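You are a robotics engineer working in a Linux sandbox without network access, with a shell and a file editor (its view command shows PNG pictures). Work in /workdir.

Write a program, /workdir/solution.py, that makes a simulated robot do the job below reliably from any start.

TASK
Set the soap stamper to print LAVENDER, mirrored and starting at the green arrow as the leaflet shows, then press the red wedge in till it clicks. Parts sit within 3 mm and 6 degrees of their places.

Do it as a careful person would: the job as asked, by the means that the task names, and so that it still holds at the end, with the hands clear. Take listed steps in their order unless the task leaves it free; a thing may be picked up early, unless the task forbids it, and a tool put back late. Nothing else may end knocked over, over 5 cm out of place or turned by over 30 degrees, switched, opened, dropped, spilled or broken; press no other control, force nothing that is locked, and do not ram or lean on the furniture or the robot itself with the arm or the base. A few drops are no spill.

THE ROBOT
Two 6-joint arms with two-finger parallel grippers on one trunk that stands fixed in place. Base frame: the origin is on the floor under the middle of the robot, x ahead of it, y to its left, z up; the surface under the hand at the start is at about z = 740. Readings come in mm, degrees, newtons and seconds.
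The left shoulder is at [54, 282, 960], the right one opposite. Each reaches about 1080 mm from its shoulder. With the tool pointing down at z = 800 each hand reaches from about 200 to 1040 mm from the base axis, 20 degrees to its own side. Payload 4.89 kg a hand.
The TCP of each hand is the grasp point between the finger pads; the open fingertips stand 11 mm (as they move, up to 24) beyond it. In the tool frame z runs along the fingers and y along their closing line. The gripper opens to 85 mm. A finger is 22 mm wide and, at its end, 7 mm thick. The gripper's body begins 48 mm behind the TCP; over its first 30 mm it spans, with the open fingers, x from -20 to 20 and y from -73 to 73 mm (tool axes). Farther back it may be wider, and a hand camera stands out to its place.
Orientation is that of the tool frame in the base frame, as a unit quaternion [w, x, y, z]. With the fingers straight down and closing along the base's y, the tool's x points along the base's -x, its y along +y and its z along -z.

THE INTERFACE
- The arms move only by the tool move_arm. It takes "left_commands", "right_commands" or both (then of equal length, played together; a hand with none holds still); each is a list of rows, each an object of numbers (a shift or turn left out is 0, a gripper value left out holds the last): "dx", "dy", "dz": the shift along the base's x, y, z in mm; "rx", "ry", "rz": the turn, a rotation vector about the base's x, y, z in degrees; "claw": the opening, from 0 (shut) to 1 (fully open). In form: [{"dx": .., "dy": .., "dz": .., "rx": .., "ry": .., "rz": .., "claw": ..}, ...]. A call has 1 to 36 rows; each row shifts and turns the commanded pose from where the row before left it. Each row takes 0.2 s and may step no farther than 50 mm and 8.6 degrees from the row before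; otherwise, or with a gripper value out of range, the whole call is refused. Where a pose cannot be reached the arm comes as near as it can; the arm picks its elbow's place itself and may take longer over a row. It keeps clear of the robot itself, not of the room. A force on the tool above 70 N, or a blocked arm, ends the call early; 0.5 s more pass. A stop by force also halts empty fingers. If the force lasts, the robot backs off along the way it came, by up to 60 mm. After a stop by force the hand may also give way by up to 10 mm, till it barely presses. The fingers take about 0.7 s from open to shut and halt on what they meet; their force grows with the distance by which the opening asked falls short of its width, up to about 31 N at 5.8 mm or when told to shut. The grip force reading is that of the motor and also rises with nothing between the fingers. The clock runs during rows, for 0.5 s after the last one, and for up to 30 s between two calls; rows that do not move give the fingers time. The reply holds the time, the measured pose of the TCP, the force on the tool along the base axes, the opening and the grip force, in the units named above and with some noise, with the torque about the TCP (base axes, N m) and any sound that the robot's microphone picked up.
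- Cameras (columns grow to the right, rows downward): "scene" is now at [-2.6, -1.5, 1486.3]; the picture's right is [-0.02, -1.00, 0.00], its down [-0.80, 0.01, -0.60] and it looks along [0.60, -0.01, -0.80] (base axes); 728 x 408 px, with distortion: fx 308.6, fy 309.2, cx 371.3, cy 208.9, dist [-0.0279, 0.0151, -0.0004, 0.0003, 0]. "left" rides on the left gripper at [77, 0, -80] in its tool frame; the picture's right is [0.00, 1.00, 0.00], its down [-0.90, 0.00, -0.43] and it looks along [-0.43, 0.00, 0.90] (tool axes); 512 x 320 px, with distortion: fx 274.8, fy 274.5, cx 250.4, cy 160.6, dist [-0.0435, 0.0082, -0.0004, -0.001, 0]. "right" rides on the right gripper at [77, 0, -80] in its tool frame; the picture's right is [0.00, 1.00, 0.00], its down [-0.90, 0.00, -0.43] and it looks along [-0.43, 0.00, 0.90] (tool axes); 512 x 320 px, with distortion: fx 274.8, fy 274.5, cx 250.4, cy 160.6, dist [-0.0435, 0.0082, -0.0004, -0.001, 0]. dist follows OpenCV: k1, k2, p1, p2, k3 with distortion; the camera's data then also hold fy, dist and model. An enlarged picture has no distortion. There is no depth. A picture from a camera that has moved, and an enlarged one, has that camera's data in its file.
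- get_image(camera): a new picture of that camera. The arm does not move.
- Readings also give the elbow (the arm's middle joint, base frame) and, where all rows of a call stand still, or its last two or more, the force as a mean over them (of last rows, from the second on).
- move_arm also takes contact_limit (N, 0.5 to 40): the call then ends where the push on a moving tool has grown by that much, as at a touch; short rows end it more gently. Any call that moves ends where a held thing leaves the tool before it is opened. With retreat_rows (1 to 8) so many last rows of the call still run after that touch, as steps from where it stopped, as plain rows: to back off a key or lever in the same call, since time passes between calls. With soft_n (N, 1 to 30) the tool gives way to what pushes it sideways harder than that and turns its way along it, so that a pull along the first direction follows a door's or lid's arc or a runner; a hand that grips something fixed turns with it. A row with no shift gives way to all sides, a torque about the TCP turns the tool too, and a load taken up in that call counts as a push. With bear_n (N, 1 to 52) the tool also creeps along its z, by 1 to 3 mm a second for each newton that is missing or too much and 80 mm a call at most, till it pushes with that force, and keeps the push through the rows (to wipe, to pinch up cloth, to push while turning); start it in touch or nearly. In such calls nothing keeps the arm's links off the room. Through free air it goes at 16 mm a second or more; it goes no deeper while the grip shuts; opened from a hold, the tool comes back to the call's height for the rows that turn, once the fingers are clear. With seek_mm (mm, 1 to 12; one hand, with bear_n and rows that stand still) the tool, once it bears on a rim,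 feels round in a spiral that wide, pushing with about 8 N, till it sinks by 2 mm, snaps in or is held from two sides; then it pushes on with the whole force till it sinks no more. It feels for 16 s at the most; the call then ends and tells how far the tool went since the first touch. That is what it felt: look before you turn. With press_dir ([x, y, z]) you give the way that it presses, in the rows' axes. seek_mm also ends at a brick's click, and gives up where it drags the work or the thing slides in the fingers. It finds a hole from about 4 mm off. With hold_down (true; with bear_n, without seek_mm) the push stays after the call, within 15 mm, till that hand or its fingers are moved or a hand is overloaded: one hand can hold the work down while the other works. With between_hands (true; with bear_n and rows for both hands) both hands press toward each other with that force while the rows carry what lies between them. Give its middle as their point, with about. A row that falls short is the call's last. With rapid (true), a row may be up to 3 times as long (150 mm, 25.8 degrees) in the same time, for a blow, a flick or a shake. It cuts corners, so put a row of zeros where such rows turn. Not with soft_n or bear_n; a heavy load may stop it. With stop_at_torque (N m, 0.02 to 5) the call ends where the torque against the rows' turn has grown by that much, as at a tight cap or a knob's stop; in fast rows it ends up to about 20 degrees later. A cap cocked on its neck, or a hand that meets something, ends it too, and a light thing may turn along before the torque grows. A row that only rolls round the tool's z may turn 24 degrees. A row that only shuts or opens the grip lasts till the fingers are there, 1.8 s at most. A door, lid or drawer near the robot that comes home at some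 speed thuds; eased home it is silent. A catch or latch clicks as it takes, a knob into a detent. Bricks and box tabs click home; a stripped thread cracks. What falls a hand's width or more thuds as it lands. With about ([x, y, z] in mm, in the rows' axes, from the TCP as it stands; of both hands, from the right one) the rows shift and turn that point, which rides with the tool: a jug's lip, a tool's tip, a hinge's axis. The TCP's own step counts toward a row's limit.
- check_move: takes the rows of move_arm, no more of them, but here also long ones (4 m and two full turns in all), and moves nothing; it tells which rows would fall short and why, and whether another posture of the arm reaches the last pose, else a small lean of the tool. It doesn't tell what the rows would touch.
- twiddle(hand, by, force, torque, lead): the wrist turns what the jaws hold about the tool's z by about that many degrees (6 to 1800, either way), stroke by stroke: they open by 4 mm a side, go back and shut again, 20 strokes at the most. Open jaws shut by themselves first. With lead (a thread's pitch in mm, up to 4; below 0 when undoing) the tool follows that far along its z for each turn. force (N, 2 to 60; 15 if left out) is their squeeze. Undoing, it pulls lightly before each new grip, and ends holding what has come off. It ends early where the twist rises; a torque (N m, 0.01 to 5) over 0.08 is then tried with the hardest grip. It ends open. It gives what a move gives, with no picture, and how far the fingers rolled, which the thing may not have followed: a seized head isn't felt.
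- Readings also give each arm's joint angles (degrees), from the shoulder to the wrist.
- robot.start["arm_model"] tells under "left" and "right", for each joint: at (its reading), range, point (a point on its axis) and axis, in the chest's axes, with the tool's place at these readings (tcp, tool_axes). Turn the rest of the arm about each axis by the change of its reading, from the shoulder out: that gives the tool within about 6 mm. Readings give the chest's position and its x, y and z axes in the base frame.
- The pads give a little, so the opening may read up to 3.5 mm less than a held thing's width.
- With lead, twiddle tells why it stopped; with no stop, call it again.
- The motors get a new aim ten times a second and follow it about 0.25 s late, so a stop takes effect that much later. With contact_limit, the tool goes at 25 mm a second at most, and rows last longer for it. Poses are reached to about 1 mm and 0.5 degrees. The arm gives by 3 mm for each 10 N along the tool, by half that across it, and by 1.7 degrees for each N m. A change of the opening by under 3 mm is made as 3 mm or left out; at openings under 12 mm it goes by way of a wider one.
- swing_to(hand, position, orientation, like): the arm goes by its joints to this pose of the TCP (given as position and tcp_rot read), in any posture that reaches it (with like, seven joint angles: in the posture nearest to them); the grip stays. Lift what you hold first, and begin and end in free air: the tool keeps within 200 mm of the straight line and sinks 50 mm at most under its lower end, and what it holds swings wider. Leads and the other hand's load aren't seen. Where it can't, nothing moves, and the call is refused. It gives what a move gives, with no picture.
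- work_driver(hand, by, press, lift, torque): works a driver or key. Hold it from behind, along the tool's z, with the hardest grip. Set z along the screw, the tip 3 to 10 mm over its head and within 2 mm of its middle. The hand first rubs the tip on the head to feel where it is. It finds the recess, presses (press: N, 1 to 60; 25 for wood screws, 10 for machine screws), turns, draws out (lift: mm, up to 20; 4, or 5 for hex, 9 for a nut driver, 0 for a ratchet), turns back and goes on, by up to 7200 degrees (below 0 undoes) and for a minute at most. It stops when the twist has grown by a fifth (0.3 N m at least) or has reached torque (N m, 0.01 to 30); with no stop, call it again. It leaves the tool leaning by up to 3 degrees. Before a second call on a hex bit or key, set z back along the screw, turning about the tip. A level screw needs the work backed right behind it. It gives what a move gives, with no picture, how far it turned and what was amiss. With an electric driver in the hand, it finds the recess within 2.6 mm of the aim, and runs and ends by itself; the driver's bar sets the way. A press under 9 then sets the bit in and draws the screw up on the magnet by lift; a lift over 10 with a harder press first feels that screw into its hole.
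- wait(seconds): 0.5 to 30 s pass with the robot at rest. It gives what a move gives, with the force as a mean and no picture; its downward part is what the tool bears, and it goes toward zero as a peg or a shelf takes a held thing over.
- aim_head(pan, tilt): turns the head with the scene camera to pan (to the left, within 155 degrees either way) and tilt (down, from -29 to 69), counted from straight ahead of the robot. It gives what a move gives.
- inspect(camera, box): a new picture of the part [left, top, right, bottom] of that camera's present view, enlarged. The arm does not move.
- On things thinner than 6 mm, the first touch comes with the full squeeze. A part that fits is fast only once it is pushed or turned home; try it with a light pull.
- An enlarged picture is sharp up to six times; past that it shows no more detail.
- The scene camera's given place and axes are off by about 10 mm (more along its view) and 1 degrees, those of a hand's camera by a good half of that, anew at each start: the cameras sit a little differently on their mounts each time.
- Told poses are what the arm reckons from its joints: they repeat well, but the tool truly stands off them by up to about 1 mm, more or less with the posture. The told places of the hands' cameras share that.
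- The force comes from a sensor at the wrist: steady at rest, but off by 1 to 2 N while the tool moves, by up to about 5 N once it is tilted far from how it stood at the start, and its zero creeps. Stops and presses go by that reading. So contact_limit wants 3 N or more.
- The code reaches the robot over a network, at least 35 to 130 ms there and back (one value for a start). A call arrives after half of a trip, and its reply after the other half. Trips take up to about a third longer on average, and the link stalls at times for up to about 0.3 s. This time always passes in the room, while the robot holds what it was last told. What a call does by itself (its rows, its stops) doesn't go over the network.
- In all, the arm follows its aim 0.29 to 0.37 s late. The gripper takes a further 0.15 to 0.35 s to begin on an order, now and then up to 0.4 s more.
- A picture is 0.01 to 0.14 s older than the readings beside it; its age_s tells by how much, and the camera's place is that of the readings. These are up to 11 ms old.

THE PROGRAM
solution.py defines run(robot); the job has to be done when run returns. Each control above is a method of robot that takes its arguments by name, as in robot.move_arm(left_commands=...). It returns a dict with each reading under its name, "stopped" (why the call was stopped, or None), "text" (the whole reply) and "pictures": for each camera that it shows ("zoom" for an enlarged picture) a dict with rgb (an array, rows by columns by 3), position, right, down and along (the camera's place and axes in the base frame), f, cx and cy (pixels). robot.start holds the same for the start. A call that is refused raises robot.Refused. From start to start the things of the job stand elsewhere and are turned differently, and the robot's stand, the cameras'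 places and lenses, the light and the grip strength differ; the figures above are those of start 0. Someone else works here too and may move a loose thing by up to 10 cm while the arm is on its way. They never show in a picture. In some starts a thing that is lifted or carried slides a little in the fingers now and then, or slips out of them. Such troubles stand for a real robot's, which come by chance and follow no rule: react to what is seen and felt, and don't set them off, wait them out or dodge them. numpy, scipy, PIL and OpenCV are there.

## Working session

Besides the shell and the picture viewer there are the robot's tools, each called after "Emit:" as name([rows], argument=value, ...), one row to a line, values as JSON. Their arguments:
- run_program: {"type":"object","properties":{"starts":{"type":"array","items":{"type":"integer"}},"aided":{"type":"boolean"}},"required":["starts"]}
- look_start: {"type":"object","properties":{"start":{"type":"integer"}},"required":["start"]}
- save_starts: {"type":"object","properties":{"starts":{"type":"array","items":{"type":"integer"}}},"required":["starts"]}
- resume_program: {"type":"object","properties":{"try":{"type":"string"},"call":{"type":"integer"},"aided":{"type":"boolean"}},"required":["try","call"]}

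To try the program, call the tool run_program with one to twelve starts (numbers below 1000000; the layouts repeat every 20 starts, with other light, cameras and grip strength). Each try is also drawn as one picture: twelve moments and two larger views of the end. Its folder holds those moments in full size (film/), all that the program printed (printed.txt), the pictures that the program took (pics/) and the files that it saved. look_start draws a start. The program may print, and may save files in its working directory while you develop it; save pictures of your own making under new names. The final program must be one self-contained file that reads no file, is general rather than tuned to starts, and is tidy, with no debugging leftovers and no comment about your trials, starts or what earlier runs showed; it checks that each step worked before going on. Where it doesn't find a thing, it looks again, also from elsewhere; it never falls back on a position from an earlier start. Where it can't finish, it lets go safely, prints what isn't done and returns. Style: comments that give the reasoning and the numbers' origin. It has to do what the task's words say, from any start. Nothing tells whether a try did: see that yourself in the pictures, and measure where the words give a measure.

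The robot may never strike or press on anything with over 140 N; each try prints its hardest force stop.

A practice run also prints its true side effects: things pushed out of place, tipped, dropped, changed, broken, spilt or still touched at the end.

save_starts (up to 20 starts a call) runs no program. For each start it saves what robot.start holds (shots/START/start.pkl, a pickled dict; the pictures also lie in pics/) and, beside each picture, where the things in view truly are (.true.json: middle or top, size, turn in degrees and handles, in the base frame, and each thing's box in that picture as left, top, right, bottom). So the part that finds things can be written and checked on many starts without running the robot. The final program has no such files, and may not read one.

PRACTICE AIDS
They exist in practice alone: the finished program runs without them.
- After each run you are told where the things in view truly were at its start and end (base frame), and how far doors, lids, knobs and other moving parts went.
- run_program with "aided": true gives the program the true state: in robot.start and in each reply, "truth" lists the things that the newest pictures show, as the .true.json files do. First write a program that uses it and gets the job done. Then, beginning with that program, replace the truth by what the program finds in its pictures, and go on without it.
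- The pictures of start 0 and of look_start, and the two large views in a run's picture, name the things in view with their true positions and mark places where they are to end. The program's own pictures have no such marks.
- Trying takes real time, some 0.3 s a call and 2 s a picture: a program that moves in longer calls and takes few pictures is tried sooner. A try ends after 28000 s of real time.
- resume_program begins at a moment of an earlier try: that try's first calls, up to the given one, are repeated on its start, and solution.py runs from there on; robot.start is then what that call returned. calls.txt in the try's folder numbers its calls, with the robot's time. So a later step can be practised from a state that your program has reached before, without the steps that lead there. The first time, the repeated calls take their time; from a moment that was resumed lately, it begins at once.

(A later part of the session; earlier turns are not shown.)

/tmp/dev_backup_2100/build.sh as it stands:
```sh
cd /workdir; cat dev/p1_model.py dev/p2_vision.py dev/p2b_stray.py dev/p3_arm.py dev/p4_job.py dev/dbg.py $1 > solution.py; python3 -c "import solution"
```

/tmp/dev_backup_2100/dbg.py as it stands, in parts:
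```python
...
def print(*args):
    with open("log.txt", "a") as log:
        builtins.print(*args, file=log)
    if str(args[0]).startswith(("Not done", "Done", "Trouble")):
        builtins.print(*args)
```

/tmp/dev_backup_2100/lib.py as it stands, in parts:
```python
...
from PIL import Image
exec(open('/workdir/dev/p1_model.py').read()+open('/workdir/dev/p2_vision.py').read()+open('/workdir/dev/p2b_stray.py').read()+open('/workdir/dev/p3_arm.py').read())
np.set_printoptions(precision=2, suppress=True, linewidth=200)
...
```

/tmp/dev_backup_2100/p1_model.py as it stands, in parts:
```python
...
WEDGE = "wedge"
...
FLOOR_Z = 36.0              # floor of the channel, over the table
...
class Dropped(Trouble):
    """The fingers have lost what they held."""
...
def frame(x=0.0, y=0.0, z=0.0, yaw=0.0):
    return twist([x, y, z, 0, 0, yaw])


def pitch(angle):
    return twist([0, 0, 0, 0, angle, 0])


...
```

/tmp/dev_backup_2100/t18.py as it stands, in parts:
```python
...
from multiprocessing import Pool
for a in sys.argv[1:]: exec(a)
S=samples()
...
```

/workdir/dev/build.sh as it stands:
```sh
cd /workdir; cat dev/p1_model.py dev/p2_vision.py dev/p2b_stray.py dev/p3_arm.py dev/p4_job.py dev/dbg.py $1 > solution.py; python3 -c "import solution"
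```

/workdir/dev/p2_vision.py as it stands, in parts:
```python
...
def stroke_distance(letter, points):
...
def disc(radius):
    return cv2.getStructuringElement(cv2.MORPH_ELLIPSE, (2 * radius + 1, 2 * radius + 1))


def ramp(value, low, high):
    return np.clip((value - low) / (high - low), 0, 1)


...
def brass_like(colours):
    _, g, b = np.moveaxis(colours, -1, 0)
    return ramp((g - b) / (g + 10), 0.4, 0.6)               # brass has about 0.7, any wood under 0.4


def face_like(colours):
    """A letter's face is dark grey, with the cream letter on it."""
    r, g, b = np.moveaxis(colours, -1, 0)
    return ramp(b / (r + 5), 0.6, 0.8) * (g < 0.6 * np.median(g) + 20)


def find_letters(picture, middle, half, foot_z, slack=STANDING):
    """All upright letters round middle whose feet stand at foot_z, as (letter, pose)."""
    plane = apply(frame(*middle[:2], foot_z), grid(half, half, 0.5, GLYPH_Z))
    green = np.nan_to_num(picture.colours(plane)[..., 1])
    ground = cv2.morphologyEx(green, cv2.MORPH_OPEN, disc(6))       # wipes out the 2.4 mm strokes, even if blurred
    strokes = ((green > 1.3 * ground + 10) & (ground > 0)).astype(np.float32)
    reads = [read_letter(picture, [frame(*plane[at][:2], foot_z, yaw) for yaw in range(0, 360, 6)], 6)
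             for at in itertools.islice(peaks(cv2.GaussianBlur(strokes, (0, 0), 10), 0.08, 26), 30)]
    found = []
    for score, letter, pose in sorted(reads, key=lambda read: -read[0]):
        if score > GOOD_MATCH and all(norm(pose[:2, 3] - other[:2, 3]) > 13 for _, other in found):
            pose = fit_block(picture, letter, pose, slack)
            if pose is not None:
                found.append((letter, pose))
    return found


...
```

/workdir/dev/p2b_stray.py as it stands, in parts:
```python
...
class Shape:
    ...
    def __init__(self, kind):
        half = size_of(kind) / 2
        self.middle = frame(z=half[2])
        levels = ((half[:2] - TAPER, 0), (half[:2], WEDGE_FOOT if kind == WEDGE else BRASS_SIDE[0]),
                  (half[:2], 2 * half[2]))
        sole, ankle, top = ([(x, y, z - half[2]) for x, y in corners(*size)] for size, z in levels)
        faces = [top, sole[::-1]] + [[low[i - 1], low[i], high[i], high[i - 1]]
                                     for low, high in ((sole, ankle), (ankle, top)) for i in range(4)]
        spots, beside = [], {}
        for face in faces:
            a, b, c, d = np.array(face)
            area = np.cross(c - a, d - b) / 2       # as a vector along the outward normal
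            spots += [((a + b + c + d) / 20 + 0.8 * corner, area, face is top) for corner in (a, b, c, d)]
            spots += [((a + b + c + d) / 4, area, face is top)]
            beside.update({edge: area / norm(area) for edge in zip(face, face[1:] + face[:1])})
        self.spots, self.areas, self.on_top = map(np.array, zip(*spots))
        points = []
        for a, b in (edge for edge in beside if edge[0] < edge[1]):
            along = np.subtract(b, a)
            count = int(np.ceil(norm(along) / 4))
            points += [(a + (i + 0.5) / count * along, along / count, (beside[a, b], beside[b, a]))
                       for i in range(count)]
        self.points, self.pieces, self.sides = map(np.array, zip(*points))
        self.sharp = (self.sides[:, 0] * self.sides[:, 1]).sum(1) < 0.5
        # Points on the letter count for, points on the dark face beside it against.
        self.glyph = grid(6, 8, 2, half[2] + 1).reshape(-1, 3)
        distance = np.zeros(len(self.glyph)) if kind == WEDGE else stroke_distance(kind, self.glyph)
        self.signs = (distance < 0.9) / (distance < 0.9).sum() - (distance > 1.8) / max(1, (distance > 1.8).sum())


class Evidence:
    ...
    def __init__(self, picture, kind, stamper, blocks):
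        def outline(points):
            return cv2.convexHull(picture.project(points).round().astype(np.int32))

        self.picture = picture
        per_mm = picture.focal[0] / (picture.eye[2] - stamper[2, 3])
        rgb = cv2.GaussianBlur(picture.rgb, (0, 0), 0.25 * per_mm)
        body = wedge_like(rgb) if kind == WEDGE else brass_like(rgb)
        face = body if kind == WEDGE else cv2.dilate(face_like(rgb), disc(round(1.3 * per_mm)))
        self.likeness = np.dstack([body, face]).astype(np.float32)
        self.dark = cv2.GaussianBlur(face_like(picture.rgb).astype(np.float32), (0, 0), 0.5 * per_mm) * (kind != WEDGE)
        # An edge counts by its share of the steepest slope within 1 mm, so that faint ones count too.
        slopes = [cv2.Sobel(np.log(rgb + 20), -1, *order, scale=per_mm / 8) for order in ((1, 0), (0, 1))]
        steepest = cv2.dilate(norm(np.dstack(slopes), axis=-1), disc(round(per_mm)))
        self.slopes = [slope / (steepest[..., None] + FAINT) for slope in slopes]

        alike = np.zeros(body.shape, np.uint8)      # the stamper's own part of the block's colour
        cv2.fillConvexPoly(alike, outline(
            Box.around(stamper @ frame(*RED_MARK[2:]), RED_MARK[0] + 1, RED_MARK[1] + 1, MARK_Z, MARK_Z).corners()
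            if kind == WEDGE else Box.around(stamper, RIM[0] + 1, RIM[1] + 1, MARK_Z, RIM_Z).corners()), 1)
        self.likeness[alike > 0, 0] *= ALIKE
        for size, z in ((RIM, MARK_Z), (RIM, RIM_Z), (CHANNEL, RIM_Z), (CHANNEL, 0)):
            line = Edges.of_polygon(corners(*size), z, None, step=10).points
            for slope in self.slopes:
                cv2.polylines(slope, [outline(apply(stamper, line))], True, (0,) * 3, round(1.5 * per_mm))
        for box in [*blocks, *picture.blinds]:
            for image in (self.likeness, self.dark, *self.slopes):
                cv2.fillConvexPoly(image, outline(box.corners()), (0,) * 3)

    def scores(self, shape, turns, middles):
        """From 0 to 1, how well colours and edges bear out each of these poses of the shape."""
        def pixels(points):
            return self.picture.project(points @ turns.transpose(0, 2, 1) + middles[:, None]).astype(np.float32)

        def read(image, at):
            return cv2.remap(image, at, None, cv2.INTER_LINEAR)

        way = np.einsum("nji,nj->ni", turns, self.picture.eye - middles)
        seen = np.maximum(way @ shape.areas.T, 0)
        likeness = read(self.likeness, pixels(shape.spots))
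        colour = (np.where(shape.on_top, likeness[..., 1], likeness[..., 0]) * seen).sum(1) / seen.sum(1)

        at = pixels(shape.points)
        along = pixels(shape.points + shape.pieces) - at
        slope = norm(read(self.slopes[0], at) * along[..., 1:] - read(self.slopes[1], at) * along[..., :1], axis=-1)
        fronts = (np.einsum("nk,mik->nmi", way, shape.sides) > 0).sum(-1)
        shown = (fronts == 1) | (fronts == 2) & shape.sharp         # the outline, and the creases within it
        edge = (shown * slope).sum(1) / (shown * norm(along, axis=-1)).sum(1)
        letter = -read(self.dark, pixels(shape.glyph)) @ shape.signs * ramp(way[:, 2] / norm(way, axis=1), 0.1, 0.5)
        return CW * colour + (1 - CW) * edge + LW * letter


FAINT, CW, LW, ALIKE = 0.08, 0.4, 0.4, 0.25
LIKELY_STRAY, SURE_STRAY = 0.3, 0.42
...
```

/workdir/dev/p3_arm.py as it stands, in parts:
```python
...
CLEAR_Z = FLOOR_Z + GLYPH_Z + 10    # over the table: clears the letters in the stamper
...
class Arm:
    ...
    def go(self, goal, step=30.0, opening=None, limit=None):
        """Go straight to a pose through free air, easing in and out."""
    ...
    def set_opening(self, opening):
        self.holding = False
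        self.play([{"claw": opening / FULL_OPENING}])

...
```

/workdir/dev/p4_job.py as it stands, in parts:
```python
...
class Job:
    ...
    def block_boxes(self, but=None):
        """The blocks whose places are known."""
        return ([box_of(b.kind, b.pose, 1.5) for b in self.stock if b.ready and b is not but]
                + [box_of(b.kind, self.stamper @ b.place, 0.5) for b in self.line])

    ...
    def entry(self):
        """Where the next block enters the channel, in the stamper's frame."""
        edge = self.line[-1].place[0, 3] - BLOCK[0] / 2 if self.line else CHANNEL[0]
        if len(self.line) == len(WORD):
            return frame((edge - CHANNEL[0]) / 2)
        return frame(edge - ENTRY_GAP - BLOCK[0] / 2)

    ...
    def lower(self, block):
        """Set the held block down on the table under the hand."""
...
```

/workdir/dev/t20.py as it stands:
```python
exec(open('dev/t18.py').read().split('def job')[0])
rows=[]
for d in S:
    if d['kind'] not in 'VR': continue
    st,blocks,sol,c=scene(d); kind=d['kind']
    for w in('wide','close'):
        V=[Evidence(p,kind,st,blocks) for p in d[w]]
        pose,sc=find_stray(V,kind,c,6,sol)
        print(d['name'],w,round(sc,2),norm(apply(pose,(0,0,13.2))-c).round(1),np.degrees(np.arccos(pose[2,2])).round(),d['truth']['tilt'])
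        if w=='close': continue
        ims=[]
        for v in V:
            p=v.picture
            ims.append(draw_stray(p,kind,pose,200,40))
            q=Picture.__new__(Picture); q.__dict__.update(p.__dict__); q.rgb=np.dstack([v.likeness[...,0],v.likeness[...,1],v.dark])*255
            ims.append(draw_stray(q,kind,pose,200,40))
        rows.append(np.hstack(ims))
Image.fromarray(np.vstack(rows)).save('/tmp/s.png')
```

View /tmp/s.png

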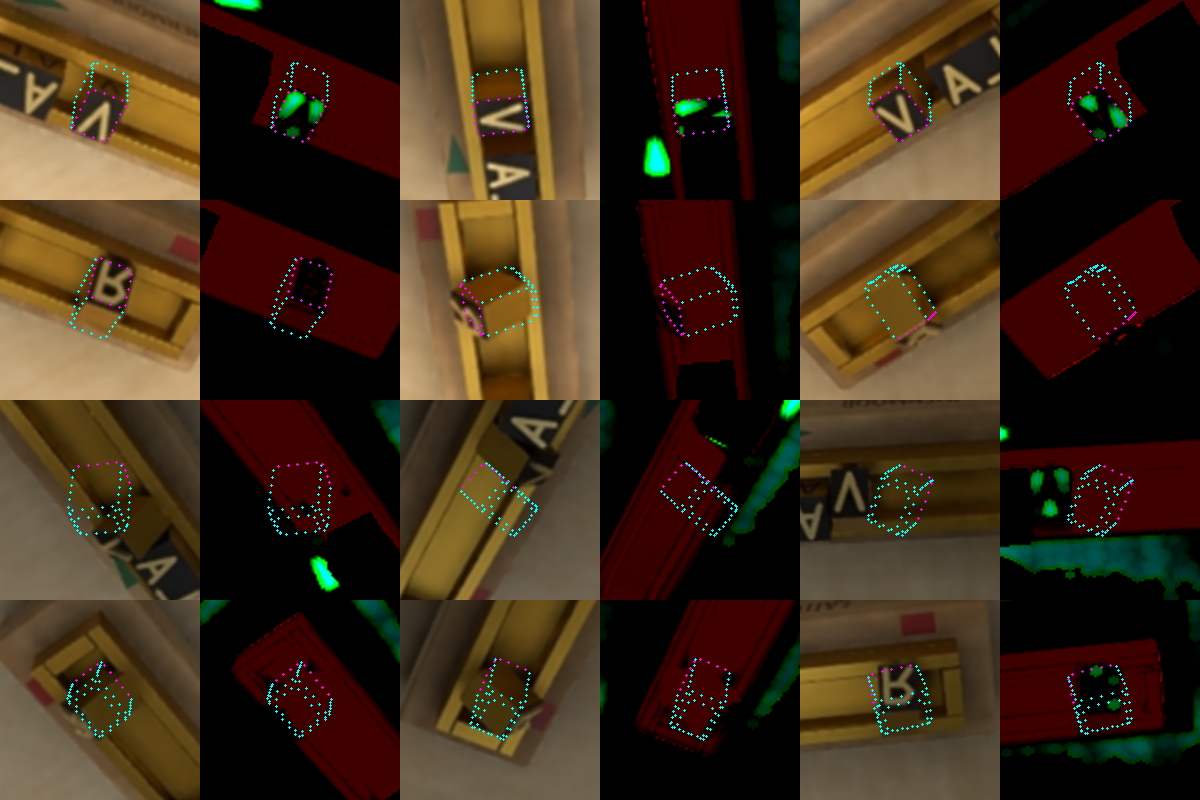

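```bash
cd /workdir && python3 - <<'EOF'
p='dev/p2b_stray.py'; s=open(p).read()
def rep(a,b):
    global s
    assert s.count(a)==1,(s.count(a),a)
    s=s.replace(a,b)
rep('''        face = body if kind == WEDGE else cv2.dilate(face_like(rgb), disc(round(1.3 * per_mm)))
''','''        # A letter is about 3 times as bright as the face round it, and a 4 mm disc doesn't fit into its strokes.
        green = np.log(rgb[..., 1] + 20)
        self.ink = ramp(cv2.morphologyEx(green, cv2.MORPH_TOPHAT, disc(round(2 * per_mm))), INK0, INK1)
        self.ink *= 1 - brass_like(rgb)
        face = body if kind == WEDGE else cv2.dilate(self.ink, disc(round(FD * per_mm)))
''')
rep('''        self.dark = cv2.GaussianBlur(face_like(picture.rgb).astype(np.float32), (0, 0), 0.5 * per_mm) * (kind != WEDGE)
''','')
rep("self.likeness, self.dark, *self","self.likeness, self.ink, *self")
rep("-read(self.dark, pixels","read(self.ink, pixels")
rep('''        distance = np.zeros(len(self.glyph)) if kind == WEDGE else stroke_distance(kind, self.glyph)
        self.signs = (distance < 0.9) / (distance < 0.9).sum() - (distance > 1.8) / max(1, (distance > 1.8).sum())
''','''        self.signs = np.zeros(len(self.glyph))
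        if kind != WEDGE:
            distance = stroke_distance(kind, self.glyph)
            self.signs = (distance < 0.9) / np.sum(distance < 0.9) - (distance > 1.8) / np.sum(distance > 1.8)
''')
rep("FAINT, CW, LW, ALIKE = 0.08, 0.4, 0.4, 0.25","FAINT, CW, LW, ALIKE, INK0, INK1, FD = 0.08, 0.4, 0.4, 0.25, 0.25, 0.7, 3.5")
open(p,'w').write(s)
EOF
sed -i 's/v.dark/v.ink/; s/if w==.close.: continue/if w==sys.argv[-1][1:]: continue/' dev/t20.py; sed -i 's/^for a in sys.argv\[1:\]: exec(a)/for a in sys.argv[1:]: exec(a)/' dev/t18.py; python3 dev/t20.py '#wide'; cp /tmp/s.png /tmp/a.png;  OMP_NUM_THREADS=1 python3 dev/t18.py
```

```text
11 V line wide 0.67 2.5 6.0 0
11 V line close 0.75 1.9 1.0 0
11 R rim wide 0.44 1.8 48.0 49
11 R rim close 0.59 2.8 46.0 49
14 V line wide 0.48 2.3 40.0 45
14 V line close 0.7 2.2 45.0 45
14 R rim wide 0.47 2.8 52.0 56
14 R rim close 0.53 2.4 54.0 56
11 V line       tilt   0 | 0.67 err   2.4 tilt   6 none 0.27 | 0.75 err   1.8 tilt   1 24s
11 E lift       tilt  90 | 0.57 err   1.0 tilt  87 none 0.21 | 0.72 err   0.8 tilt  87 24s
11 wedge table  tilt  90 | 0.78 err   2.1 tilt  90 none 0.26 | 0.77 err   2.5 tilt  89 24s
11 D table      tilt  90 | 0.59 err   1.6 tilt  88 none 0.26 | 0.72 err   0.5 tilt  91 25s
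11 N case       tilt   0 | 0.77 err   2.2 tilt   1 none 0.23 | 1.05 err   2.2 tilt   1 24s
11 R rim        tilt  49 | 0.44 err   1.8 tilt  49 none 0.24 | 0.55 err   3.9 tilt  36 23s
14 V line       tilt  45 | 0.48 err   2.3 tilt  41 none 0.26 | 0.70 err   2.2 tilt  45 24s
14 E lift       tilt  90 | 0.66 err   0.9 tilt  86 none 0.25 | 0.79 err   0.5 tilt  86 23s
14 wedge table  tilt  90 | 0.78 err   1.5 tilt  89 none 0.21 | 0.80 err   1.7 tilt  89 24s
14 D table      tilt   0 | 0.77 err   0.7 tilt   1 none 0.24 | 1.06 err   0.5 tilt   1 24s
14 N case       tilt  90 | 0.64 err   1.1 tilt  90 none 0.24 | 0.67 err   1.8 tilt  92 24s
14 R rim        tilt  56 | 0.47 err   2.8 tilt  52 none 0.22 | 0.54 err   2.4 tilt  54 24s
```

View /tmp/a.png

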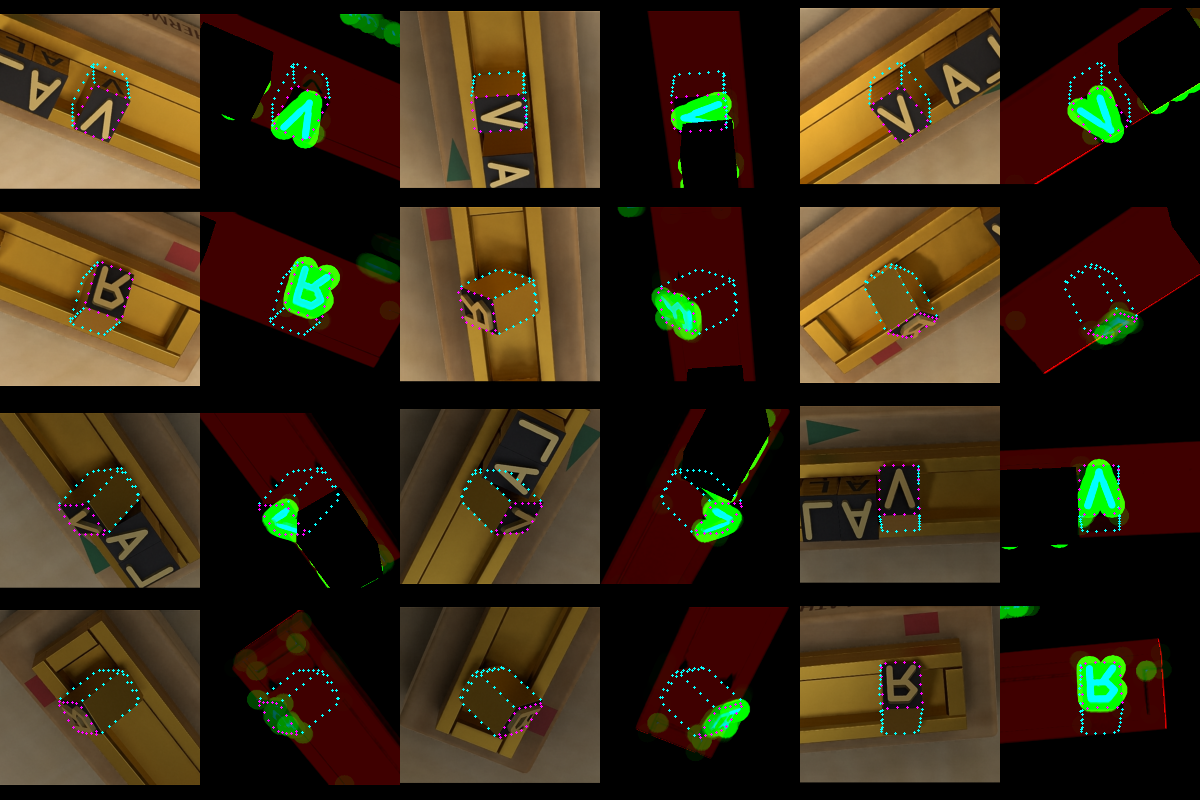

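```bash
cd /workdir && python3 - <<'EOF'
p='dev/p2b_stray.py'; s=open(p).read()
def rep(a,b):
    global s
    assert s.count(a)==1,(s.count(a),a)
    s=s.replace(a,b)
rep("INK0, INK1)\n","0.25, 0.7)\n")
rep("round(FD * per_mm)","round(3.5 * per_mm)")
rep("*= ALIKE","*= 0.25")
rep("+ FAINT)","+ 0.08)")
rep("CW * colour + (1 - CW) * edge + LW * letter","0.4 * colour + 0.6 * edge + 0.4 * letter")
rep('"""From 0 to 1, how well colours and edges bear out each of these poses of the shape."""','"""How well colours, edges and the letter bear out each of these poses of the shape."""')
rep("FAINT, CW, LW, ALIKE, INK0, INK1, FD = 0.08, 0.4, 0.4, 0.25, 0.25, 0.7, 3.5\nLIKELY_STRAY, SURE_STRAY = 0.3, 0.42\n",
    "# Scores for a wide and for a close view: a block has over 0.4, and the best fit to no block under 0.3.\nLIKELY_STRAY, SURE_STRAY = 0.28, 0.36\n")
open(p,'w').write(s)
p='dev/p2_vision.py'; s=open(p).read()
a=s.index("def face_like"); b=s.index("def find_letters")
s=s[:a]+s[b:]
open(p,'w').write(s)
EOF
cat > dev/h_drop.py <<'EOF'


# Practice only: lets blocks fall over the stamper, and logs the truth beside what is found.
import pickle
_bring, _find_stray, _init = Job.bring, find_stray, Job.__init__
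STATE = {}


def init(self, robot):
    _init(self, robot)
    rng = STATE["rng"] = np.random.default_rng(int(abs(robot.start["left_position"][0] * 10 + robot.start["right_position"][1] * 1000)) + SEED)
    STATE["slots"] = set(rng.choice(SLOTS, COUNT, replace=False).tolist())
    STATE["job"], STATE["n"] = self, 0


def bring(self, block, held, flipped):
    arm, rng = block.arm, STATE["rng"]
    if len(self.line) in STATE["slots"]:
        STATE["slots"].discard(len(self.line))
        off = (rng.uniform(-25, 40), rng.normal() * SPREAD, CLEAR_Z - FLOOR_Z, rng.normal() * 12)
        arm.go(self.stamper @ self.entry() @ frame(*off) @ inv(held) @ pitch(rng.normal() * 5))
        arm.set_opening(45)
        print("SABOTAGE", block.kind, np.round(off, 1))
        raise Dropped("let go on purpose")
    return _bring(self, block, held, flipped)


def find_stray(views, kind, middle, half, solids):
    pose, score = _find_stray(views, kind, middle, half, solids)
    job = STATE["job"]
    side = min(job.arms, key=lambda a: norm(a.position - views[-1].picture.eye)).side
    truth = job.robot.get_image(camera=side).get("truth") or []
    names = [t for t in truth if t["name"].startswith("red wedge" if kind == WEDGE else f"letter {kind.lower()} ")]
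    print("   TRUTH", [(t["centre"], t["tilt"], t["yaw"]) for t in names])
    STATE["n"] += 1
    flat = lambda b: dict(b.__dict__)
    pickle.dump(dict(kind=kind, middle=middle, half=half, solids=[flat(b) for b in solids], blocks=[flat(b) for b in job.block_boxes()],
                     stamper=job.stamper, truth=names, pose=pose, score=score,
                     pictures=[{**v.picture.__dict__, "rgb": v.picture.rgb.astype(np.float16), "blinds": [flat(b) for b in v.picture.blinds]} for v in views]),
                open(f"stray{STATE['n']:02d}.pkl", "wb"))
    return pose, score


Job.__init__, Job.bring = init, bring
EOF
(cat dev/h_drop.py; echo "SEED, SLOTS, COUNT, SPREAD = 0, range(9), 4, 12") > /tmp/h.py; sh dev/build.sh /tmp/h.py
```

```text
(no output)
```

Emit:
run_program(starts=[1,4,7,18], aided=true)

```text
start 1: the program ran to its end; ended at 2091 s after 807 calls; force stops 0; side effects: none; picture: runs/017_start1/film.png
truly, at the start (base frame, mm): stamper block middle [532.0, -43.0, 763.0], turned -29.0 degrees; letter l block middle [522.0, 152.0, 761.0], turned -94.0 degrees; letter a block middle [580.0, 228.0, 761.0], turned -94.0 degrees; letter v block middle [528.0, -162.0, 761.0], turned -92.0 degrees; letter e block middle [528.0, 232.0, 761.0], turned -94.0 degrees; letter n block middle [580.0, -164.0, 761.0], turned -92.0 degrees; letter d block middle [577.0, 188.0, 761.0], turned -94.0 degrees; letter e block middle [574.0, 148.0, 761.0], turned -94.0 degrees; letter r block middle [577.0, -243.0, 761.0], turned -92.0 degrees; red wedge middle [525.0, -242.0, 759.0], turned -92.0 degrees; letter y block middle [527.0, -202.0, 761.0], turned -92.0 degrees; letter p block middle [578.0, -203.0, 761.0], turned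 -92.0 degrees; right type case middle [553.0, -203.0, 746.0], turned -92.0 degrees; stamp leaflet middle [787.0, -79.0, 873.0], turned -92.0 degrees; letter f block middle [525.0, 192.0, 761.0], turned -94.0 degrees; left type case middle [551.0, 190.0, 746.0], turned -94.0 degrees
truly, at the end (base frame, mm): stamper block middle [532.0, -43.0, 763.0], turned -29.0 degrees; letter l block middle [585.0, -72.0, 789.0], turned -29.0 degrees; letter a block middle [572.0, -65.0, 789.0], turned -29.0 degrees; letter v block middle [559.0, -58.0, 789.0], turned -29.0 degrees; letter e block middle [546.0, -51.0, 789.0], turned -29.0 degrees; letter n block middle [533.0, -43.0, 789.0], turned -29.0 degrees; letter d block middle [520.0, -36.0, 789.0], turned -29.0 degrees; letter e block middle [507.0, -29.0, 789.0], turned -29.0 degrees; letter r block middle [493.0, -22.0, 789.0], turned -29.0 degrees; red wedge middle [384.0, -234.0, 747.0], turned 8.0 degrees; letter y block middle [527.0, -202.0, 761.0], turned -92.0 degrees; letter f block middle [525.0, 192.0, 761.0], turned -94.0 degrees; letter p block middle [578.0, -203.0, 761.0], turned -92.0 degrees; right type case middle [553.0, -203.0, 746.0], turned -92.0 degrees; left type case middle [551.0, 190.0, 746.0], turned -94.0 degrees
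Trouble: let go on purpose
Trouble: the block slipped out of the right hand
Trouble: the block slipped out of the right hand
Trouble: let go on purpose
Trouble: let go on purpose
Trouble: R isn't to be found
Trouble: the block slipped out of the right hand
Trouble: the block slipped out of the right hand
Trouble: the block slipped out of the right hand
Trouble: let go on purpose
Trouble: the block slipped out of the right hand
Trouble: the wedge didn't click
Trouble: the wedge didn't click
Trouble: the wedge didn't click
Trouble: the wedge didn't click
Trouble: the wedge didn't click
Trouble: the wedge didn't click
Trouble: the wedge didn't click
Trouble: the wedge didn't click
Trouble: the wedge didn't click
Trouble: the wedge didn't click
Trouble: the wedge didn't click
Trouble: the wedge didn't click
Trouble: the wedge didn't click
Trouble: the wedge didn't click
Trouble: the wedge didn't click
Not done: the wedge isn't pressed home

start 4: the program ran to its end; ended at 1184 s after 506 calls; force stops 0; side effects: none; picture: runs/017_start4/film.png
truly, at the start (base frame, mm): stamper block middle [595.0, -106.0, 763.0], turned -85.0 degrees; letter l block middle [588.0, 51.0, 761.0], turned -77.0 degrees; letter a block middle [621.0, 141.0, 761.0], turned -77.0 degrees; letter v block middle [599.0, -256.0, 761.0], turned -92.0 degrees; letter e block middle [570.0, 129.0, 761.0], turned -77.0 degrees; letter n block middle [651.0, -258.0, 761.0], turned -92.0 degrees; letter d block middle [630.0, 102.0, 761.0], turned -77.0 degrees; letter e block middle [639.0, 63.0, 761.0], turned -77.0 degrees; letter r block middle [648.0, -338.0, 761.0], turned -92.0 degrees; red wedge middle [596.0, -336.0, 759.0], turned -92.0 degrees; letter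 f block middle [579.0, 90.0, 761.0], turned -77.0 degrees; left type case middle [604.0, 96.0, 746.0], turned -77.0 degrees; letter y block middle [597.0, -296.0, 761.0], turned -92.0 degrees; letter p block middle [649.0, -298.0, 761.0], turned -92.0 degrees; right type case middle [623.0, -297.0, 746.0], turned -92.0 degrees; stamp leaflet middle [838.0, -81.0, 873.0], turned -87.0 degrees
truly, at the end (base frame, mm): stamper block middle [592.0, -106.0, 763.0], turned -84.0 degrees; letter l block middle [599.0, -165.0, 789.0], turned -84.0 degrees; letter a block middle [597.0, -151.0, 789.0], turned -84.0 degrees; letter v block middle [595.0, -136.0, 789.0], turned -84.0 degrees; letter e block middle [594.0, -121.0, 789.0], turned -84.0 degrees; letter n block middle [593.0, -106.0, 789.0], turned 96.0 degrees; letter d block middle [591.0, -91.0, 789.0], turned -84.0 degrees; letter e block middle [590.0, -76.0, 789.0], turned -84.0 degrees; letter r block middle [588.0, -61.0, 789.0], turned -84.0 degrees; red wedge middle [586.0, -45.0, 788.0], turned -84.0 degrees; letter y block middle [597.0, -296.0, 761.0], turned -92.0 degrees; right type case middle [623.0, -297.0, 746.0], turned -92.0 degrees; letter p block middle [649.0, -298.0, 761.0], turned -92.0 degrees; letter f block middle [579.0, 90.0, 761.0], turned -77.0 degrees; left type case middle [604.0, 96.0, 746.0], turned -77.0 degrees
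Trouble: let go on purpose
Trouble: let go on purpose
Trouble: let go on purpose
Trouble: let go on purpose
Done: the line reads LAVENDER, and the wedge has clicked

start 7: the program ran to its end; ended at 1369 s after 572 calls; force stops 0; side effects: none; picture: runs/017_start7/film.png
truly, at the start (base frame, mm): stamper block middle [565.0, -36.0, 763.0], turned -164.0 degrees; letter l block middle [529.0, 103.0, 761.0], turned -95.0 degrees; letter a block middle [588.0, 178.0, 761.0], turned -95.0 degrees; letter v block middle [536.0, -215.0, 761.0], turned -90.0 degrees; letter e block middle [537.0, 183.0, 761.0], turned -95.0 degrees; letter n block middle [588.0, -215.0, 761.0], turned -90.0 degrees; letter d block middle [585.0, 138.0, 761.0], turned -95.0 degrees; letter e block middle [581.0, 99.0, 761.0], turned -95.0 degrees; letter r block middle [588.0, -295.0, 761.0], turned -90.0 degrees; red wedge middle [536.0, -295.0, 759.0], turned -90.0 degrees; letter p block middle [588.0, -255.0, 761.0], turned -90.0 degrees; letter y block middle [536.0, -255.0, 761.0], turned -90.0 degrees; right type case middle [562.0, -255.0, 746.0], turned -90.0 degrees; stamp leaflet middle [782.0, -62.0, 873.0], turned -88.0 degrees; letter f block middle [533.0, 143.0, 761.0], turned -95.0 degrees; left type case middle [559.0, 141.0, 746.0], turned -95.0 degrees
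truly, at the end (base frame, mm): stamper block middle [564.0, -36.0, 763.0], turned -164.0 degrees; letter l block middle [506.0, -54.0, 789.0], turned -164.0 degrees; letter a block middle [521.0, -49.0, 789.0], turned -164.0 degrees; letter v block middle [535.0, -45.0, 789.0], turned -164.0 degrees; letter e block middle [592.0, -28.0, 789.0], turned -164.0 degrees; letter n block middle [564.0, -36.0, 789.0], turned -164.0 degrees; letter d block middle [578.0, -32.0, 789.0], turned -164.0 degrees; letter e block middle [549.0, -40.0, 789.0], turned -164.0 degrees; letter r block middle [607.0, -24.0, 789.0], turned -164.0 degrees; red wedge middle [622.0, -19.0, 788.0], turned 16.0 degrees; letter y block middle [536.0, -255.0, 761.0], turned -90.0 degrees; letter p block middle [588.0, -255.0, 761.0], turned -90.0 degrees; right type case middle [562.0, -255.0, 746.0], turned -90.0 degrees; letter f block middle [533.0, 143.0, 761.0], turned -95.0 degrees; left type case middle [559.0, 141.0, 746.0], turned -95.0 degrees
Trouble: let go on purpose
Trouble: let go on purpose
Trouble: let go on purpose
Trouble: let go on purpose
Done: the line reads LAVENDER, and the wedge has clicked

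start 18: the program ran to its end; ended at 7374 s after 2046 calls; force stops 0; side effects: none; picture: runs/017_start18/film.png
truly, at the start (base frame, mm): stamper block middle [583.0, 43.0, 763.0], turned -165.0 degrees; letter l block middle [595.0, 205.0, 761.0], turned -96.0 degrees; letter a block middle [655.0, 279.0, 761.0], turned -96.0 degrees; letter v block middle [585.0, -120.0, 761.0], turned -84.0 degrees; letter e block middle [603.0, 284.0, 761.0], turned -96.0 degrees; letter n block middle [637.0, -114.0, 761.0], turned -84.0 degrees; letter d block middle [651.0, 239.0, 761.0], turned -96.0 degrees; letter e block middle [647.0, 199.0, 761.0], turned -96.0 degrees; letter r block middle [645.0, -194.0, 761.0], turned -84.0 degrees; red wedge middle [593.0, -199.0, 759.0], turned -84.0 degrees; letter y block middle [589.0, -159.0, 761.0], turned -84.0 degrees; letter p block middle [641.0, -154.0, 761.0], turned -84.0 degrees; letter f block middle [599.0, 244.0, 761.0], turned -96.0 degrees; right type case middle [615.0, -157.0, 746.0], turned -84.0 degrees; left type case middle [625.0, 242.0, 746.0], turned -96.0 degrees; stamp leaflet middle [842.0, 89.0, 873.0], turned -88.0 degrees
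truly, at the end (base frame, mm): stamper block middle [583.0, 43.0, 763.0], turned -165.0 degrees; letter l block middle [525.0, 26.0, 789.0], turned -165.0 degrees; letter a block middle [551.0, 34.0, 786.0], turned 113.0 degrees; letter v block middle [585.0, -120.0, 761.0], turned -84.0 degrees; letter e block middle [603.0, 284.0, 761.0], turned -96.0 degrees; letter n block middle [637.0, -114.0, 761.0], turned -84.0 degrees; letter d block middle [651.0, 239.0, 761.0], turned -96.0 degrees; letter e block middle [647.0, 199.0, 761.0], turned -96.0 degrees; letter r block middle [645.0, -194.0, 761.0], turned -84.0 degrees; red wedge middle [593.0, -199.0, 759.0], turned -84.0 degrees; letter f block middle [599.0, 244.0, 761.0], turned -96.0 degrees; left type case middle [625.0, 242.0, 746.0], turned -96.0 degrees; letter y block middle [589.0, -159.0, 761.0], turned -84.0 degrees; right type case middle [615.0, -157.0, 746.0], turned -84.0 degrees; letter p block middle [641.0, -154.0, 761.0], turned -84.0 degrees
Trouble: let go on purpose
Trouble: A isn't to be found
Trouble: A isn't to be found
Trouble: A isn't to be found
Trouble: A isn't to be found
Trouble: A isn't to be found
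Trouble: A isn't to be found
Trouble: A isn't to be found
Trouble: A isn't to be found
Trouble: A isn't to be found
Trouble: A isn't to be found
Trouble: A isn't to be found
Trouble: A isn't to be found
Trouble: A isn't to be found
Trouble: A isn't to be found
Trouble: A isn't to be found
Trouble: A isn't to be found
Trouble: A isn't to be found
Trouble: A isn't to be found
Trouble: A isn't to be found
Trouble: A isn't to be found
Trouble: A isn't to be found
Trouble: A isn't to be found
Trouble: A isn't to be found
Trouble: A isn't to be found
Trouble: A isn't to be found
Trouble: A isn't to be found
Trouble: A isn't to be found
Trouble: A isn't to be found
Trouble: A isn't to be found
Trouble: A isn't to be found
Trouble: A isn't to be found
Trouble: A isn't to be found
Trouble: A isn't to be found
Trouble: A isn't to be found
Trouble: A isn't to be found
Trouble: A isn't to be found
Trouble: A isn't to be found
Trouble: A isn't to be found
Not done: these aren't in their places: A V E N D E R wedge
```

```bash
cd /workdir; for s in 1 4 7; do echo == $s; grep -v "^      \[" runs/017_start$s/log.txt | grep  "SABO\|stray\|TRUTH\|plan\|Trouble\|restock\|flipped" | cut -c1-150 | uniq | head -120; done
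```

```text
== 1
L flipped False
A flipped False
V flipped False
SABOTAGE V [-21.4  23.   36.4 -15.3]
Trouble: let go on purpose
   restock N
   TRUTH [([598.0, 64.0, 750.0], 90, -2.0)]
   stray [597.   62.1 749.7] [0.03 1.   0.04] 0.63
   restock
   TRUTH [([598.0, 64.0, 750.0], 90, -2.0)]
   stray [596.6  62.3 750.5] [0.04 1.   0.02] 0.81
   plan 13.3
Trouble: the block slipped out of the right hand
   restock Y wedge
   TRUTH [([403.0, -271.0, 750.0], 90, 0.0)]
   stray [ 401.6 -273.   749.4] [0.   1.   0.02] 0.64
   restock
   TRUTH [([403.0, -271.0, 750.0], 90, 0.0)]
   stray [ 401.4 -273.1  750.5] [0.   1.   0.02] 0.76
Trouble: the block slipped out of the right hand
   restock Y V wedge
V flipped False
E flipped False
SABOTAGE E [ 28.2 -10.1  36.4   1.1]
Trouble: let go on purpose
   restock P Y N
   TRUTH [([519.0, -121.0, 750.0], 90, -87.0), ([574.0, 148.0, 761.0], 0, -94.0)]
   stray [ 517.3 -122.2  750.6] [-1.   -0.06 -0.07] 0.6
   restock
   TRUTH [([519.0, -121.0, 750.0], 90, -87.0), ([574.0, 148.0, 761.0], 0, -94.0)]
   stray [ 516.9 -121.9  751.2] [1.   0.04 0.03] 0.75
   plan 13.1
   restock F
   TRUTH [([400.0, 259.0, 750.0], 90, 160.0), ([574.0, 148.0, 761.0], 0, -94.0)]
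   stray [399.5 259.8 749.5] [-0.32 -0.95 -0.03] 0.52
   restock
   TRUTH [([400.0, 259.0, 750.0], 90, 160.0), ([574.0, 148.0, 761.0], 0, -94.0)]
   stray [399.1 259.1 750.9] [-0.35 -0.94  0.  ] 0.64
   restock F E
E flipped False
N flipped False
D flipped False
E flipped False
R flipped False
SABOTAGE R [ 5.4 -3.8 36.4 -3.5]
Trouble: let go on purpose
   restock L
   TRUTH [([485.0, -16.0, 790.0], 78, 34.0)]
   stray [481.9 -16.8 787.6] [-0.65  0.6   0.46] 0.28
   restock P Y wedge
   TRUTH [([485.0, -16.0, 790.0], 78, 34.0)]
   stray [ 578.4 -246.5  763.5] [-0.18  0.28 -0.94] 0.26
   restock
   TRUTH [([485.0, -16.0, 790.0], 78, 34.0)]
   stray [487.  -15.1 795. ] [ 0.04 -0.01 -1.  ] 0.28
   restock
   TRUTH [([485.0, -16.0, 790.0], 78, 34.0)]
   stray [482.3 -16.9 788.4] [-0.69  0.59  0.41] 0.35
   restock Y wedge
   TRUTH [([485.0, -16.0, 790.0], 78, 34.0)]
   stray [ 504.1 -174.1  764.5] [ 0.03 -0.05 -1.  ] 0.22
Trouble: R isn't to be found
   restock
   TRUTH [([485.0, -16.0, 790.0], 78, 34.0)]
   stray [479.9 -14.7 788.9] [-0.52  0.64  0.57] 0.27
   restock P Y wedge
   TRUTH [([485.0, -16.0, 790.0], 78, 34.0)]
   stray [ 578.  -246.4  764.4] [-0.25  0.27 -0.93] 0.26
   restock
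   TRUTH [([485.0, -16.0, 790.0], 78, 34.0)]
   stray [481.6 -17.  790.6] [ 0.81 -0.56 -0.18] 0.28
   restock
   TRUTH [([485.0, -16.0, 790.0], 78, 34.0)]
   stray [483.7 -17.9 790.6] [-0.75  0.62  0.25] 0.39
   plan 4.5
   restock Y wedge
   TRUTH [([400.0, -274.0, 747.0], 90, -73.0)]
   stray [ 398.7 -275.8  746. ] [-0.16  0.99 -0.03] 0.67
   restock
   TRUTH [([400.0, -274.0, 747.0], 90, -73.0)]
   stray [ 398.6 -275.9  748. ] [-0.17  0.98 -0.01] 0.78
Trouble: the block slipped out of the right hand
   restock Y wedge
   TRUTH [([367.0, -282.0, 750.0], 90, -82.0)]
   stray [ 366.7 -282.2  749.4] [-0.99 -0.14  0.06] 0.69
   restock
   TRUTH [([367.0, -282.0, 750.0], 90, -82.0)]
   stray [ 366.7 -282.5  750.2] [-0.99 -0.12  0.03] 0.79
   plan 13.3
Trouble: the block slipped out of the right hand
   restock
   TRUTH [([360.0, -314.0, 747.0], 90, 43.0)]
   stray [ 359.4 -314.   747. ] [-0.74 -0.68  0.  ] 0.68
   restock
   TRUTH [([360.0, -314.0, 747.0], 90, 43.0)]
   stray [ 359.2 -314.1  747.9] [-0.75 -0.66 -0.05] 0.73
   plan 13.4
Trouble: the block slipped out of the right hand
   restock Y wedge
   TRUTH [([402.0, -271.0, 747.0], 90, 147.0)]
   stray [ 400.2 -272.8  746.5] [0.01 1.   0.03] 0.68
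   restock
   TRUTH [([402.0, -271.0, 747.0], 90, 147.0)]
   stray [ 400.2 -272.8  747.7] [0.   1.   0.02] 0.78
   restock Y R wedge
R flipped False
wedge flipped False
SABOTAGE wedge [16.2 -4.  36.4  8.8]
Trouble: let go on purpose
   restock L
   TRUTH [([492.0, -25.0, 813.0], 0, -21.0)]
   stray [491.7 -26.4 813.4] [-0.19 -0.05  0.98] 0.41
   restock
   TRUTH [([492.0, -25.0, 813.0], 0, -21.0)]
   stray [492.1 -26.9 813.6] [-0.16  0.02  0.99] 0.45
   plan 13.0
   restock Y wedge
wedge flipped True
Trouble: the block slipped out of the right hand
Trouble: the wedge didn't click
== 4
L flipped False
A flipped False
V flipped True
SABOTAGE V [-10.8  14.5  36.4  -0.6]
Trouble: let go on purpose
   restock N L
   TRUTH [([612.0, -122.0, 799.0], 0, -86.0)]
   stray [ 612.3 -120.7  798.9] [-0.01 -0.03  1.  ] 0.57
   restock
   TRUTH [([612.0, -122.0, 799.0], 0, -86.0)]
   stray [ 611.7 -121.3  798.8] [0.01 0.   1.  ] 0.74
   plan 13.2
   restock V Y wedge
V flipped False
E flipped False
N flipped True
SABOTAGE N [ 2.8  4.  36.4 11.9]
Trouble: let go on purpose
   restock
   TRUTH [([592.0, -104.0, 792.0], 45, -87.0)]
   stray [589.8 -97.5 794. ] [-0.55 -0.47  0.69] 0.26
   restock P Y R wedge
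   TRUTH [([592.0, -104.0, 792.0], 45, -87.0)]
   stray [ 602.4 -252.2  764. ] [-0.27 -0.32 -0.91] 0.26
   restock
   TRUTH [([592.0, -104.0, 792.0], 45, -87.0)]
   stray [ 590.9 -101.2  792.7] [-0.69 -0.18  0.7 ] 0.3
   restock
   TRUTH [([592.0, -104.0, 792.0], 45, -87.0)]
   stray [ 588.1 -101.6  790.4] [-0.43 -0.12  0.9 ] 0.62
   plan 6.9
   restock Y N wedge
N flipped True
D flipped False
SABOTAGE D [37.3 11.7 36.4 -2.8]
Trouble: let go on purpose
   restock D
D flipped False
E flipped False
R flipped True
wedge flipped True
SABOTAGE wedge [ 2.3 -4.7 36.4 -5.9]
Trouble: let go on purpose
   restock F
   TRUTH [([650.0, -28.0, 750.0], 90, 17.0)]
   stray [649.4 -26.8 750. ] [-0.32  0.95  0.  ] 0.72
   restock
   TRUTH [([650.0, -28.0, 750.0], 90, 17.0)]
   stray [649.  -27.2 751.2] [-0.29  0.96 -0.03] 0.71
   plan 13.1
   restock Y
   TRUTH [([474.0, -368.0, 750.0], 90, 0.0)]
   stray [ 473.5 -366.5  750. ] [ 0.    1.   -0.04] 0.71
   restock
   TRUTH [([474.0, -368.0, 750.0], 90, 0.0)]
   stray [ 473.4 -366.6  751.1] [ 0.02  1.   -0.03] 0.74
   restock Y wedge
wedge flipped False
== 7
L flipped True
A flipped True
V flipped True
SABOTAGE V [-11.   15.9  36.4  12.5]
Trouble: let go on purpose
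   restock
   TRUTH [([633.0, -128.0, 750.0], 90, -115.0)]
   stray [ 631.3 -126.3  749.8] [ 0.91 -0.41  0.02] 0.62
   restock
   TRUTH [([633.0, -128.0, 750.0], 90, -115.0)]
   stray [ 631.4 -126.   750.6] [ 0.9  -0.43  0.02] 0.75
   plan 13.4
   restock Y wedge
   TRUTH [([412.0, -325.0, 750.0], 90, 0.0)]
   stray [ 410.6 -324.5  749.9] [0.   1.   0.03] 0.62
   restock
   TRUTH [([412.0, -325.0, 750.0], 90, 0.0)]
   stray [ 410.7 -324.5  750.8] [0.01 1.   0.03] 0.71
   restock Y V wedge
V flipped False
E flipped True
SABOTAGE E [-20.9   3.7  36.4 -20.9]
Trouble: let go on purpose
   restock
   TRUTH [([537.0, 183.0, 761.0], 0, -95.0), ([578.0, -31.0, 791.0], 54, -166.0)]
   stray [579.2 -29.4 790.5] [-0.18  0.77  0.62] 0.41
   restock
   TRUTH [([537.0, 183.0, 761.0], 0, -95.0), ([578.0, -31.0, 791.0], 54, -166.0)]
   stray [580.5 -30.9 788.1] [-0.17  0.79  0.58] 0.51
   plan 9.3
   restock F E
   TRUTH [([537.0, 183.0, 761.0], 0, -95.0), ([411.0, 199.0, 750.0], 90, 3.0)]
   stray [411.4 202.  749.8] [ 0.05 -1.    0.08] 0.58
   restock
   TRUTH [([537.0, 183.0, 761.0], 0, -95.0), ([411.0, 199.0, 750.0], 90, 3.0)]
   stray [411.2 201.8 751.1] [ 0.05 -1.    0.02] 0.76
   restock F E E
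E flipped False
N flipped True
D flipped True
E flipped True
SABOTAGE E [20.   4.9 36.4  7.4]
Trouble: let go on purpose
   restock L V
   TRUTH [([579.0, -37.0, 815.0], 0, -156.0), ([549.0, -40.0, 789.0], 0, -164.0)]
   stray [578.5 -16.  797.3] [ 0.04 -0.54  0.84] 0.42
   restock
   TRUTH [([579.0, -37.0, 815.0], 0, -156.0), ([549.0, -40.0, 789.0], 0, -164.0)]
   stray [579.7 -35.8 814.9] [-0.01 -0.    1.  ] 0.71
   plan 13.4
   restock F E
E flipped True
R flipped True
wedge flipped True
SABOTAGE wedge [ 4.3 -9.5 36.4 19.7]
Trouble: let go on purpose
   restock
   TRUTH [([643.0, 33.0, 747.0], 90, -165.0)]
   stray [642.6  35.  746.6] [ 0.97  0.26 -0.01] 0.73
   restock
   TRUTH [([643.0, 33.0, 747.0], 90, -165.0)]
   stray [642.7  34.6 747.2] [ 0.97  0.26 -0.01] 0.76
   plan 13.3
   restock Y
   TRUTH [([412.0, -324.0, 747.0], 90, -110.0)]
   stray [ 411.  -322.6  746.7] [ 0.35  0.94 -0.01] 0.78
   restock
   TRUTH [([412.0, -324.0, 747.0], 90, -110.0)]
   stray [ 411.  -322.8  747.2] [ 0.35  0.94 -0.01] 0.76
   restock Y wedge
wedge flipped True
```

```bash
cd /workdir && grep -v "^      \[" runs/017_start18/log.txt | grep  "SABO\|stray\|TRUTH\|plan\|Trouble\|restock\|flipped" | cut -c1-150 | uniq | head -24; n=$(grep -n "^wedge flipped" runs/017_start1/log.txt | head -1 | cut -d: -f1); tail -n +$n runs/017_start1/log.txt | grep -v "^      \[" | cut -c1-200 | head -60
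```

```text
L flipped True
A flipped True
SABOTAGE A [ 4.9  8.  36.4 -3.2]
Trouble: let go on purpose
   restock V
   TRUTH [([551.0, 34.0, 786.0], 90, 113.0)]
   stray [548.8  35.7 785. ] [0.93 0.37 0.04] 0.3
   restock
   TRUTH [([551.0, 34.0, 786.0], 90, 113.0)]
   stray [548.6  35.  786.9] [ 0.92  0.4  -0.  ] 0.35
   restock E F E D
   TRUTH [([551.0, 34.0, 786.0], 90, 113.0)]
   stray [579.3 208.9 766.7] [ 0.04 -0.94  0.33] 0.24
   restock
   TRUTH [([551.0, 34.0, 786.0], 90, 113.0)]
   stray [551.7  32.3 791.1] [0.93 0.36 0.1 ] 0.29
   restock
   TRUTH [([551.0, 34.0, 786.0], 90, 113.0)]
   stray [548.5  35.1 786.6] [ 0.91  0.4  -0.  ] 0.35
   restock F E
   TRUTH [([551.0, 34.0, 786.0], 90, 113.0)]
   stray [583.2 308.9 762. ] [ 0.99 -0.1   0.03] 0.2
Trouble: A isn't to be found
   restock V
wedge flipped False
   at hover [0.24 0.84 0.  ]
   at grip True [-6.5   0.17 37.57]
      fit_held 1.0 0 0
   held True [-6.8, 0.2, 37.4] tip 0.8 change 0.4
SABOTAGE wedge [16.2 -4.  36.4  8.8]
Trouble: let go on purpose
      fit_stamper 0.8 0 630
stamper at [531.2 -44.2 776. ] turned by -29.0
      fit_stamper 0.83 0 588
   stamper moved [-0.29 -0.13 -0.02] -0.04
      fit_stamper 0.86 0 423
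   stamper moved [ 0.23  0.02 -0.39] -0.02
   line L -0.18 0.15 -0.6 | A 0.25 0.00 0.1 | V 0.28 -0.03 0.0 | E 0.29 -0.13 -0.2 | N 0.28 0.39 0.1 | D 0.31 0.17 0.1 | E 0.21 0.43 0.1 |
   restock L
   TRUTH [([492.0, -25.0, 813.0], 0, -21.0)]
   stray [491.7 -26.4 813.4] [-0.19 -0.05  0.98] 0.41
   restock
   TRUTH [([492.0, -25.0, 813.0], 0, -21.0)]
   stray [492.1 -26.9 813.6] [-0.16  0.02  0.99] 0.45
   plan 13.0
   restock Y wedge
      fit_stamper 0.83 0 550
stamper at [530.6 -44.4 776.3] turned by -29.0
      fit_stamper 0.9 0 484
   stamper moved [ 0.25  0.43 -0.34] -0.03
   line L 0.02 0.20 0.1 | A 0.24 -0.01 -0.1 | V 0.27 -0.05 -0.0 | E 0.30 -0.16 0.1 | N 0.31 0.40 0.1 | D 0.19 0.18 -0.1 | E 0.27 0.44 -0.0 | R 0.21 -0.20 0.0 |
wedge flipped True
   at hover [-0.76 -0.75  0.  ]
   at grip True [ 6.71  0.57 37.99]
      fit_held 1.0 0 0
   held True [6.5, 0.6, 36.9] tip 0.3 change 1.1
Trouble: the block slipped out of the right hand
      fit_stamper 0.83 0 630
stamper at [530.9 -44.4 776.2] turned by -29.0
      fit_stamper 0.91 0 588
   stamper moved [-0.09  0.12 -0.31] -0.03
   line L 0.05 0.19 0.1 | A 0.27 -0.01 -0.2 | V 0.28 -0.05 -0.1 | E 0.28 -0.16 -0.3 | N 0.29 0.36 0.0 | D 0.21 0.20 -0.0 | E 0.28 0.42 -0.1 | R 0.23 -0.24 0.1 | wedge 0.76 -0.39 -0.3 |
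      fit_stamper 0.86 0 221
   stamper moved [ 0.13  0.12 -0.15] -0.02
Trouble: the wedge didn't click
      fit_stamper 0.87 0 221
   stamper moved [-0.09  0.01  0.26] -0.01
Trouble: the wedge didn't click
      fit_stamper 0.88 0 217
   stamper moved [ 0.11 -0.05  0.06] 0.0
Trouble: the wedge didn't click
      fit_stamper 0.91 0 218
   stamper moved [0.06 0.07 0.  ] 0.0
Trouble: the wedge didn't click
      fit_stamper 0.92 0 221
   stamper moved [ 0.06  0.   -0.19] 0.0
Trouble: the wedge didn't click
      fit_stamper 0.87 0 215
   stamper moved [-0.11 -0.01  0.32] 0.02
Trouble: the wedge didn't click
      fit_stamper 0.87 0 215
   stamper moved [-0.18  0.05 -0.43] -0.03
Trouble: the wedge didn't click
      fit_stamper 0.88 0 215
```

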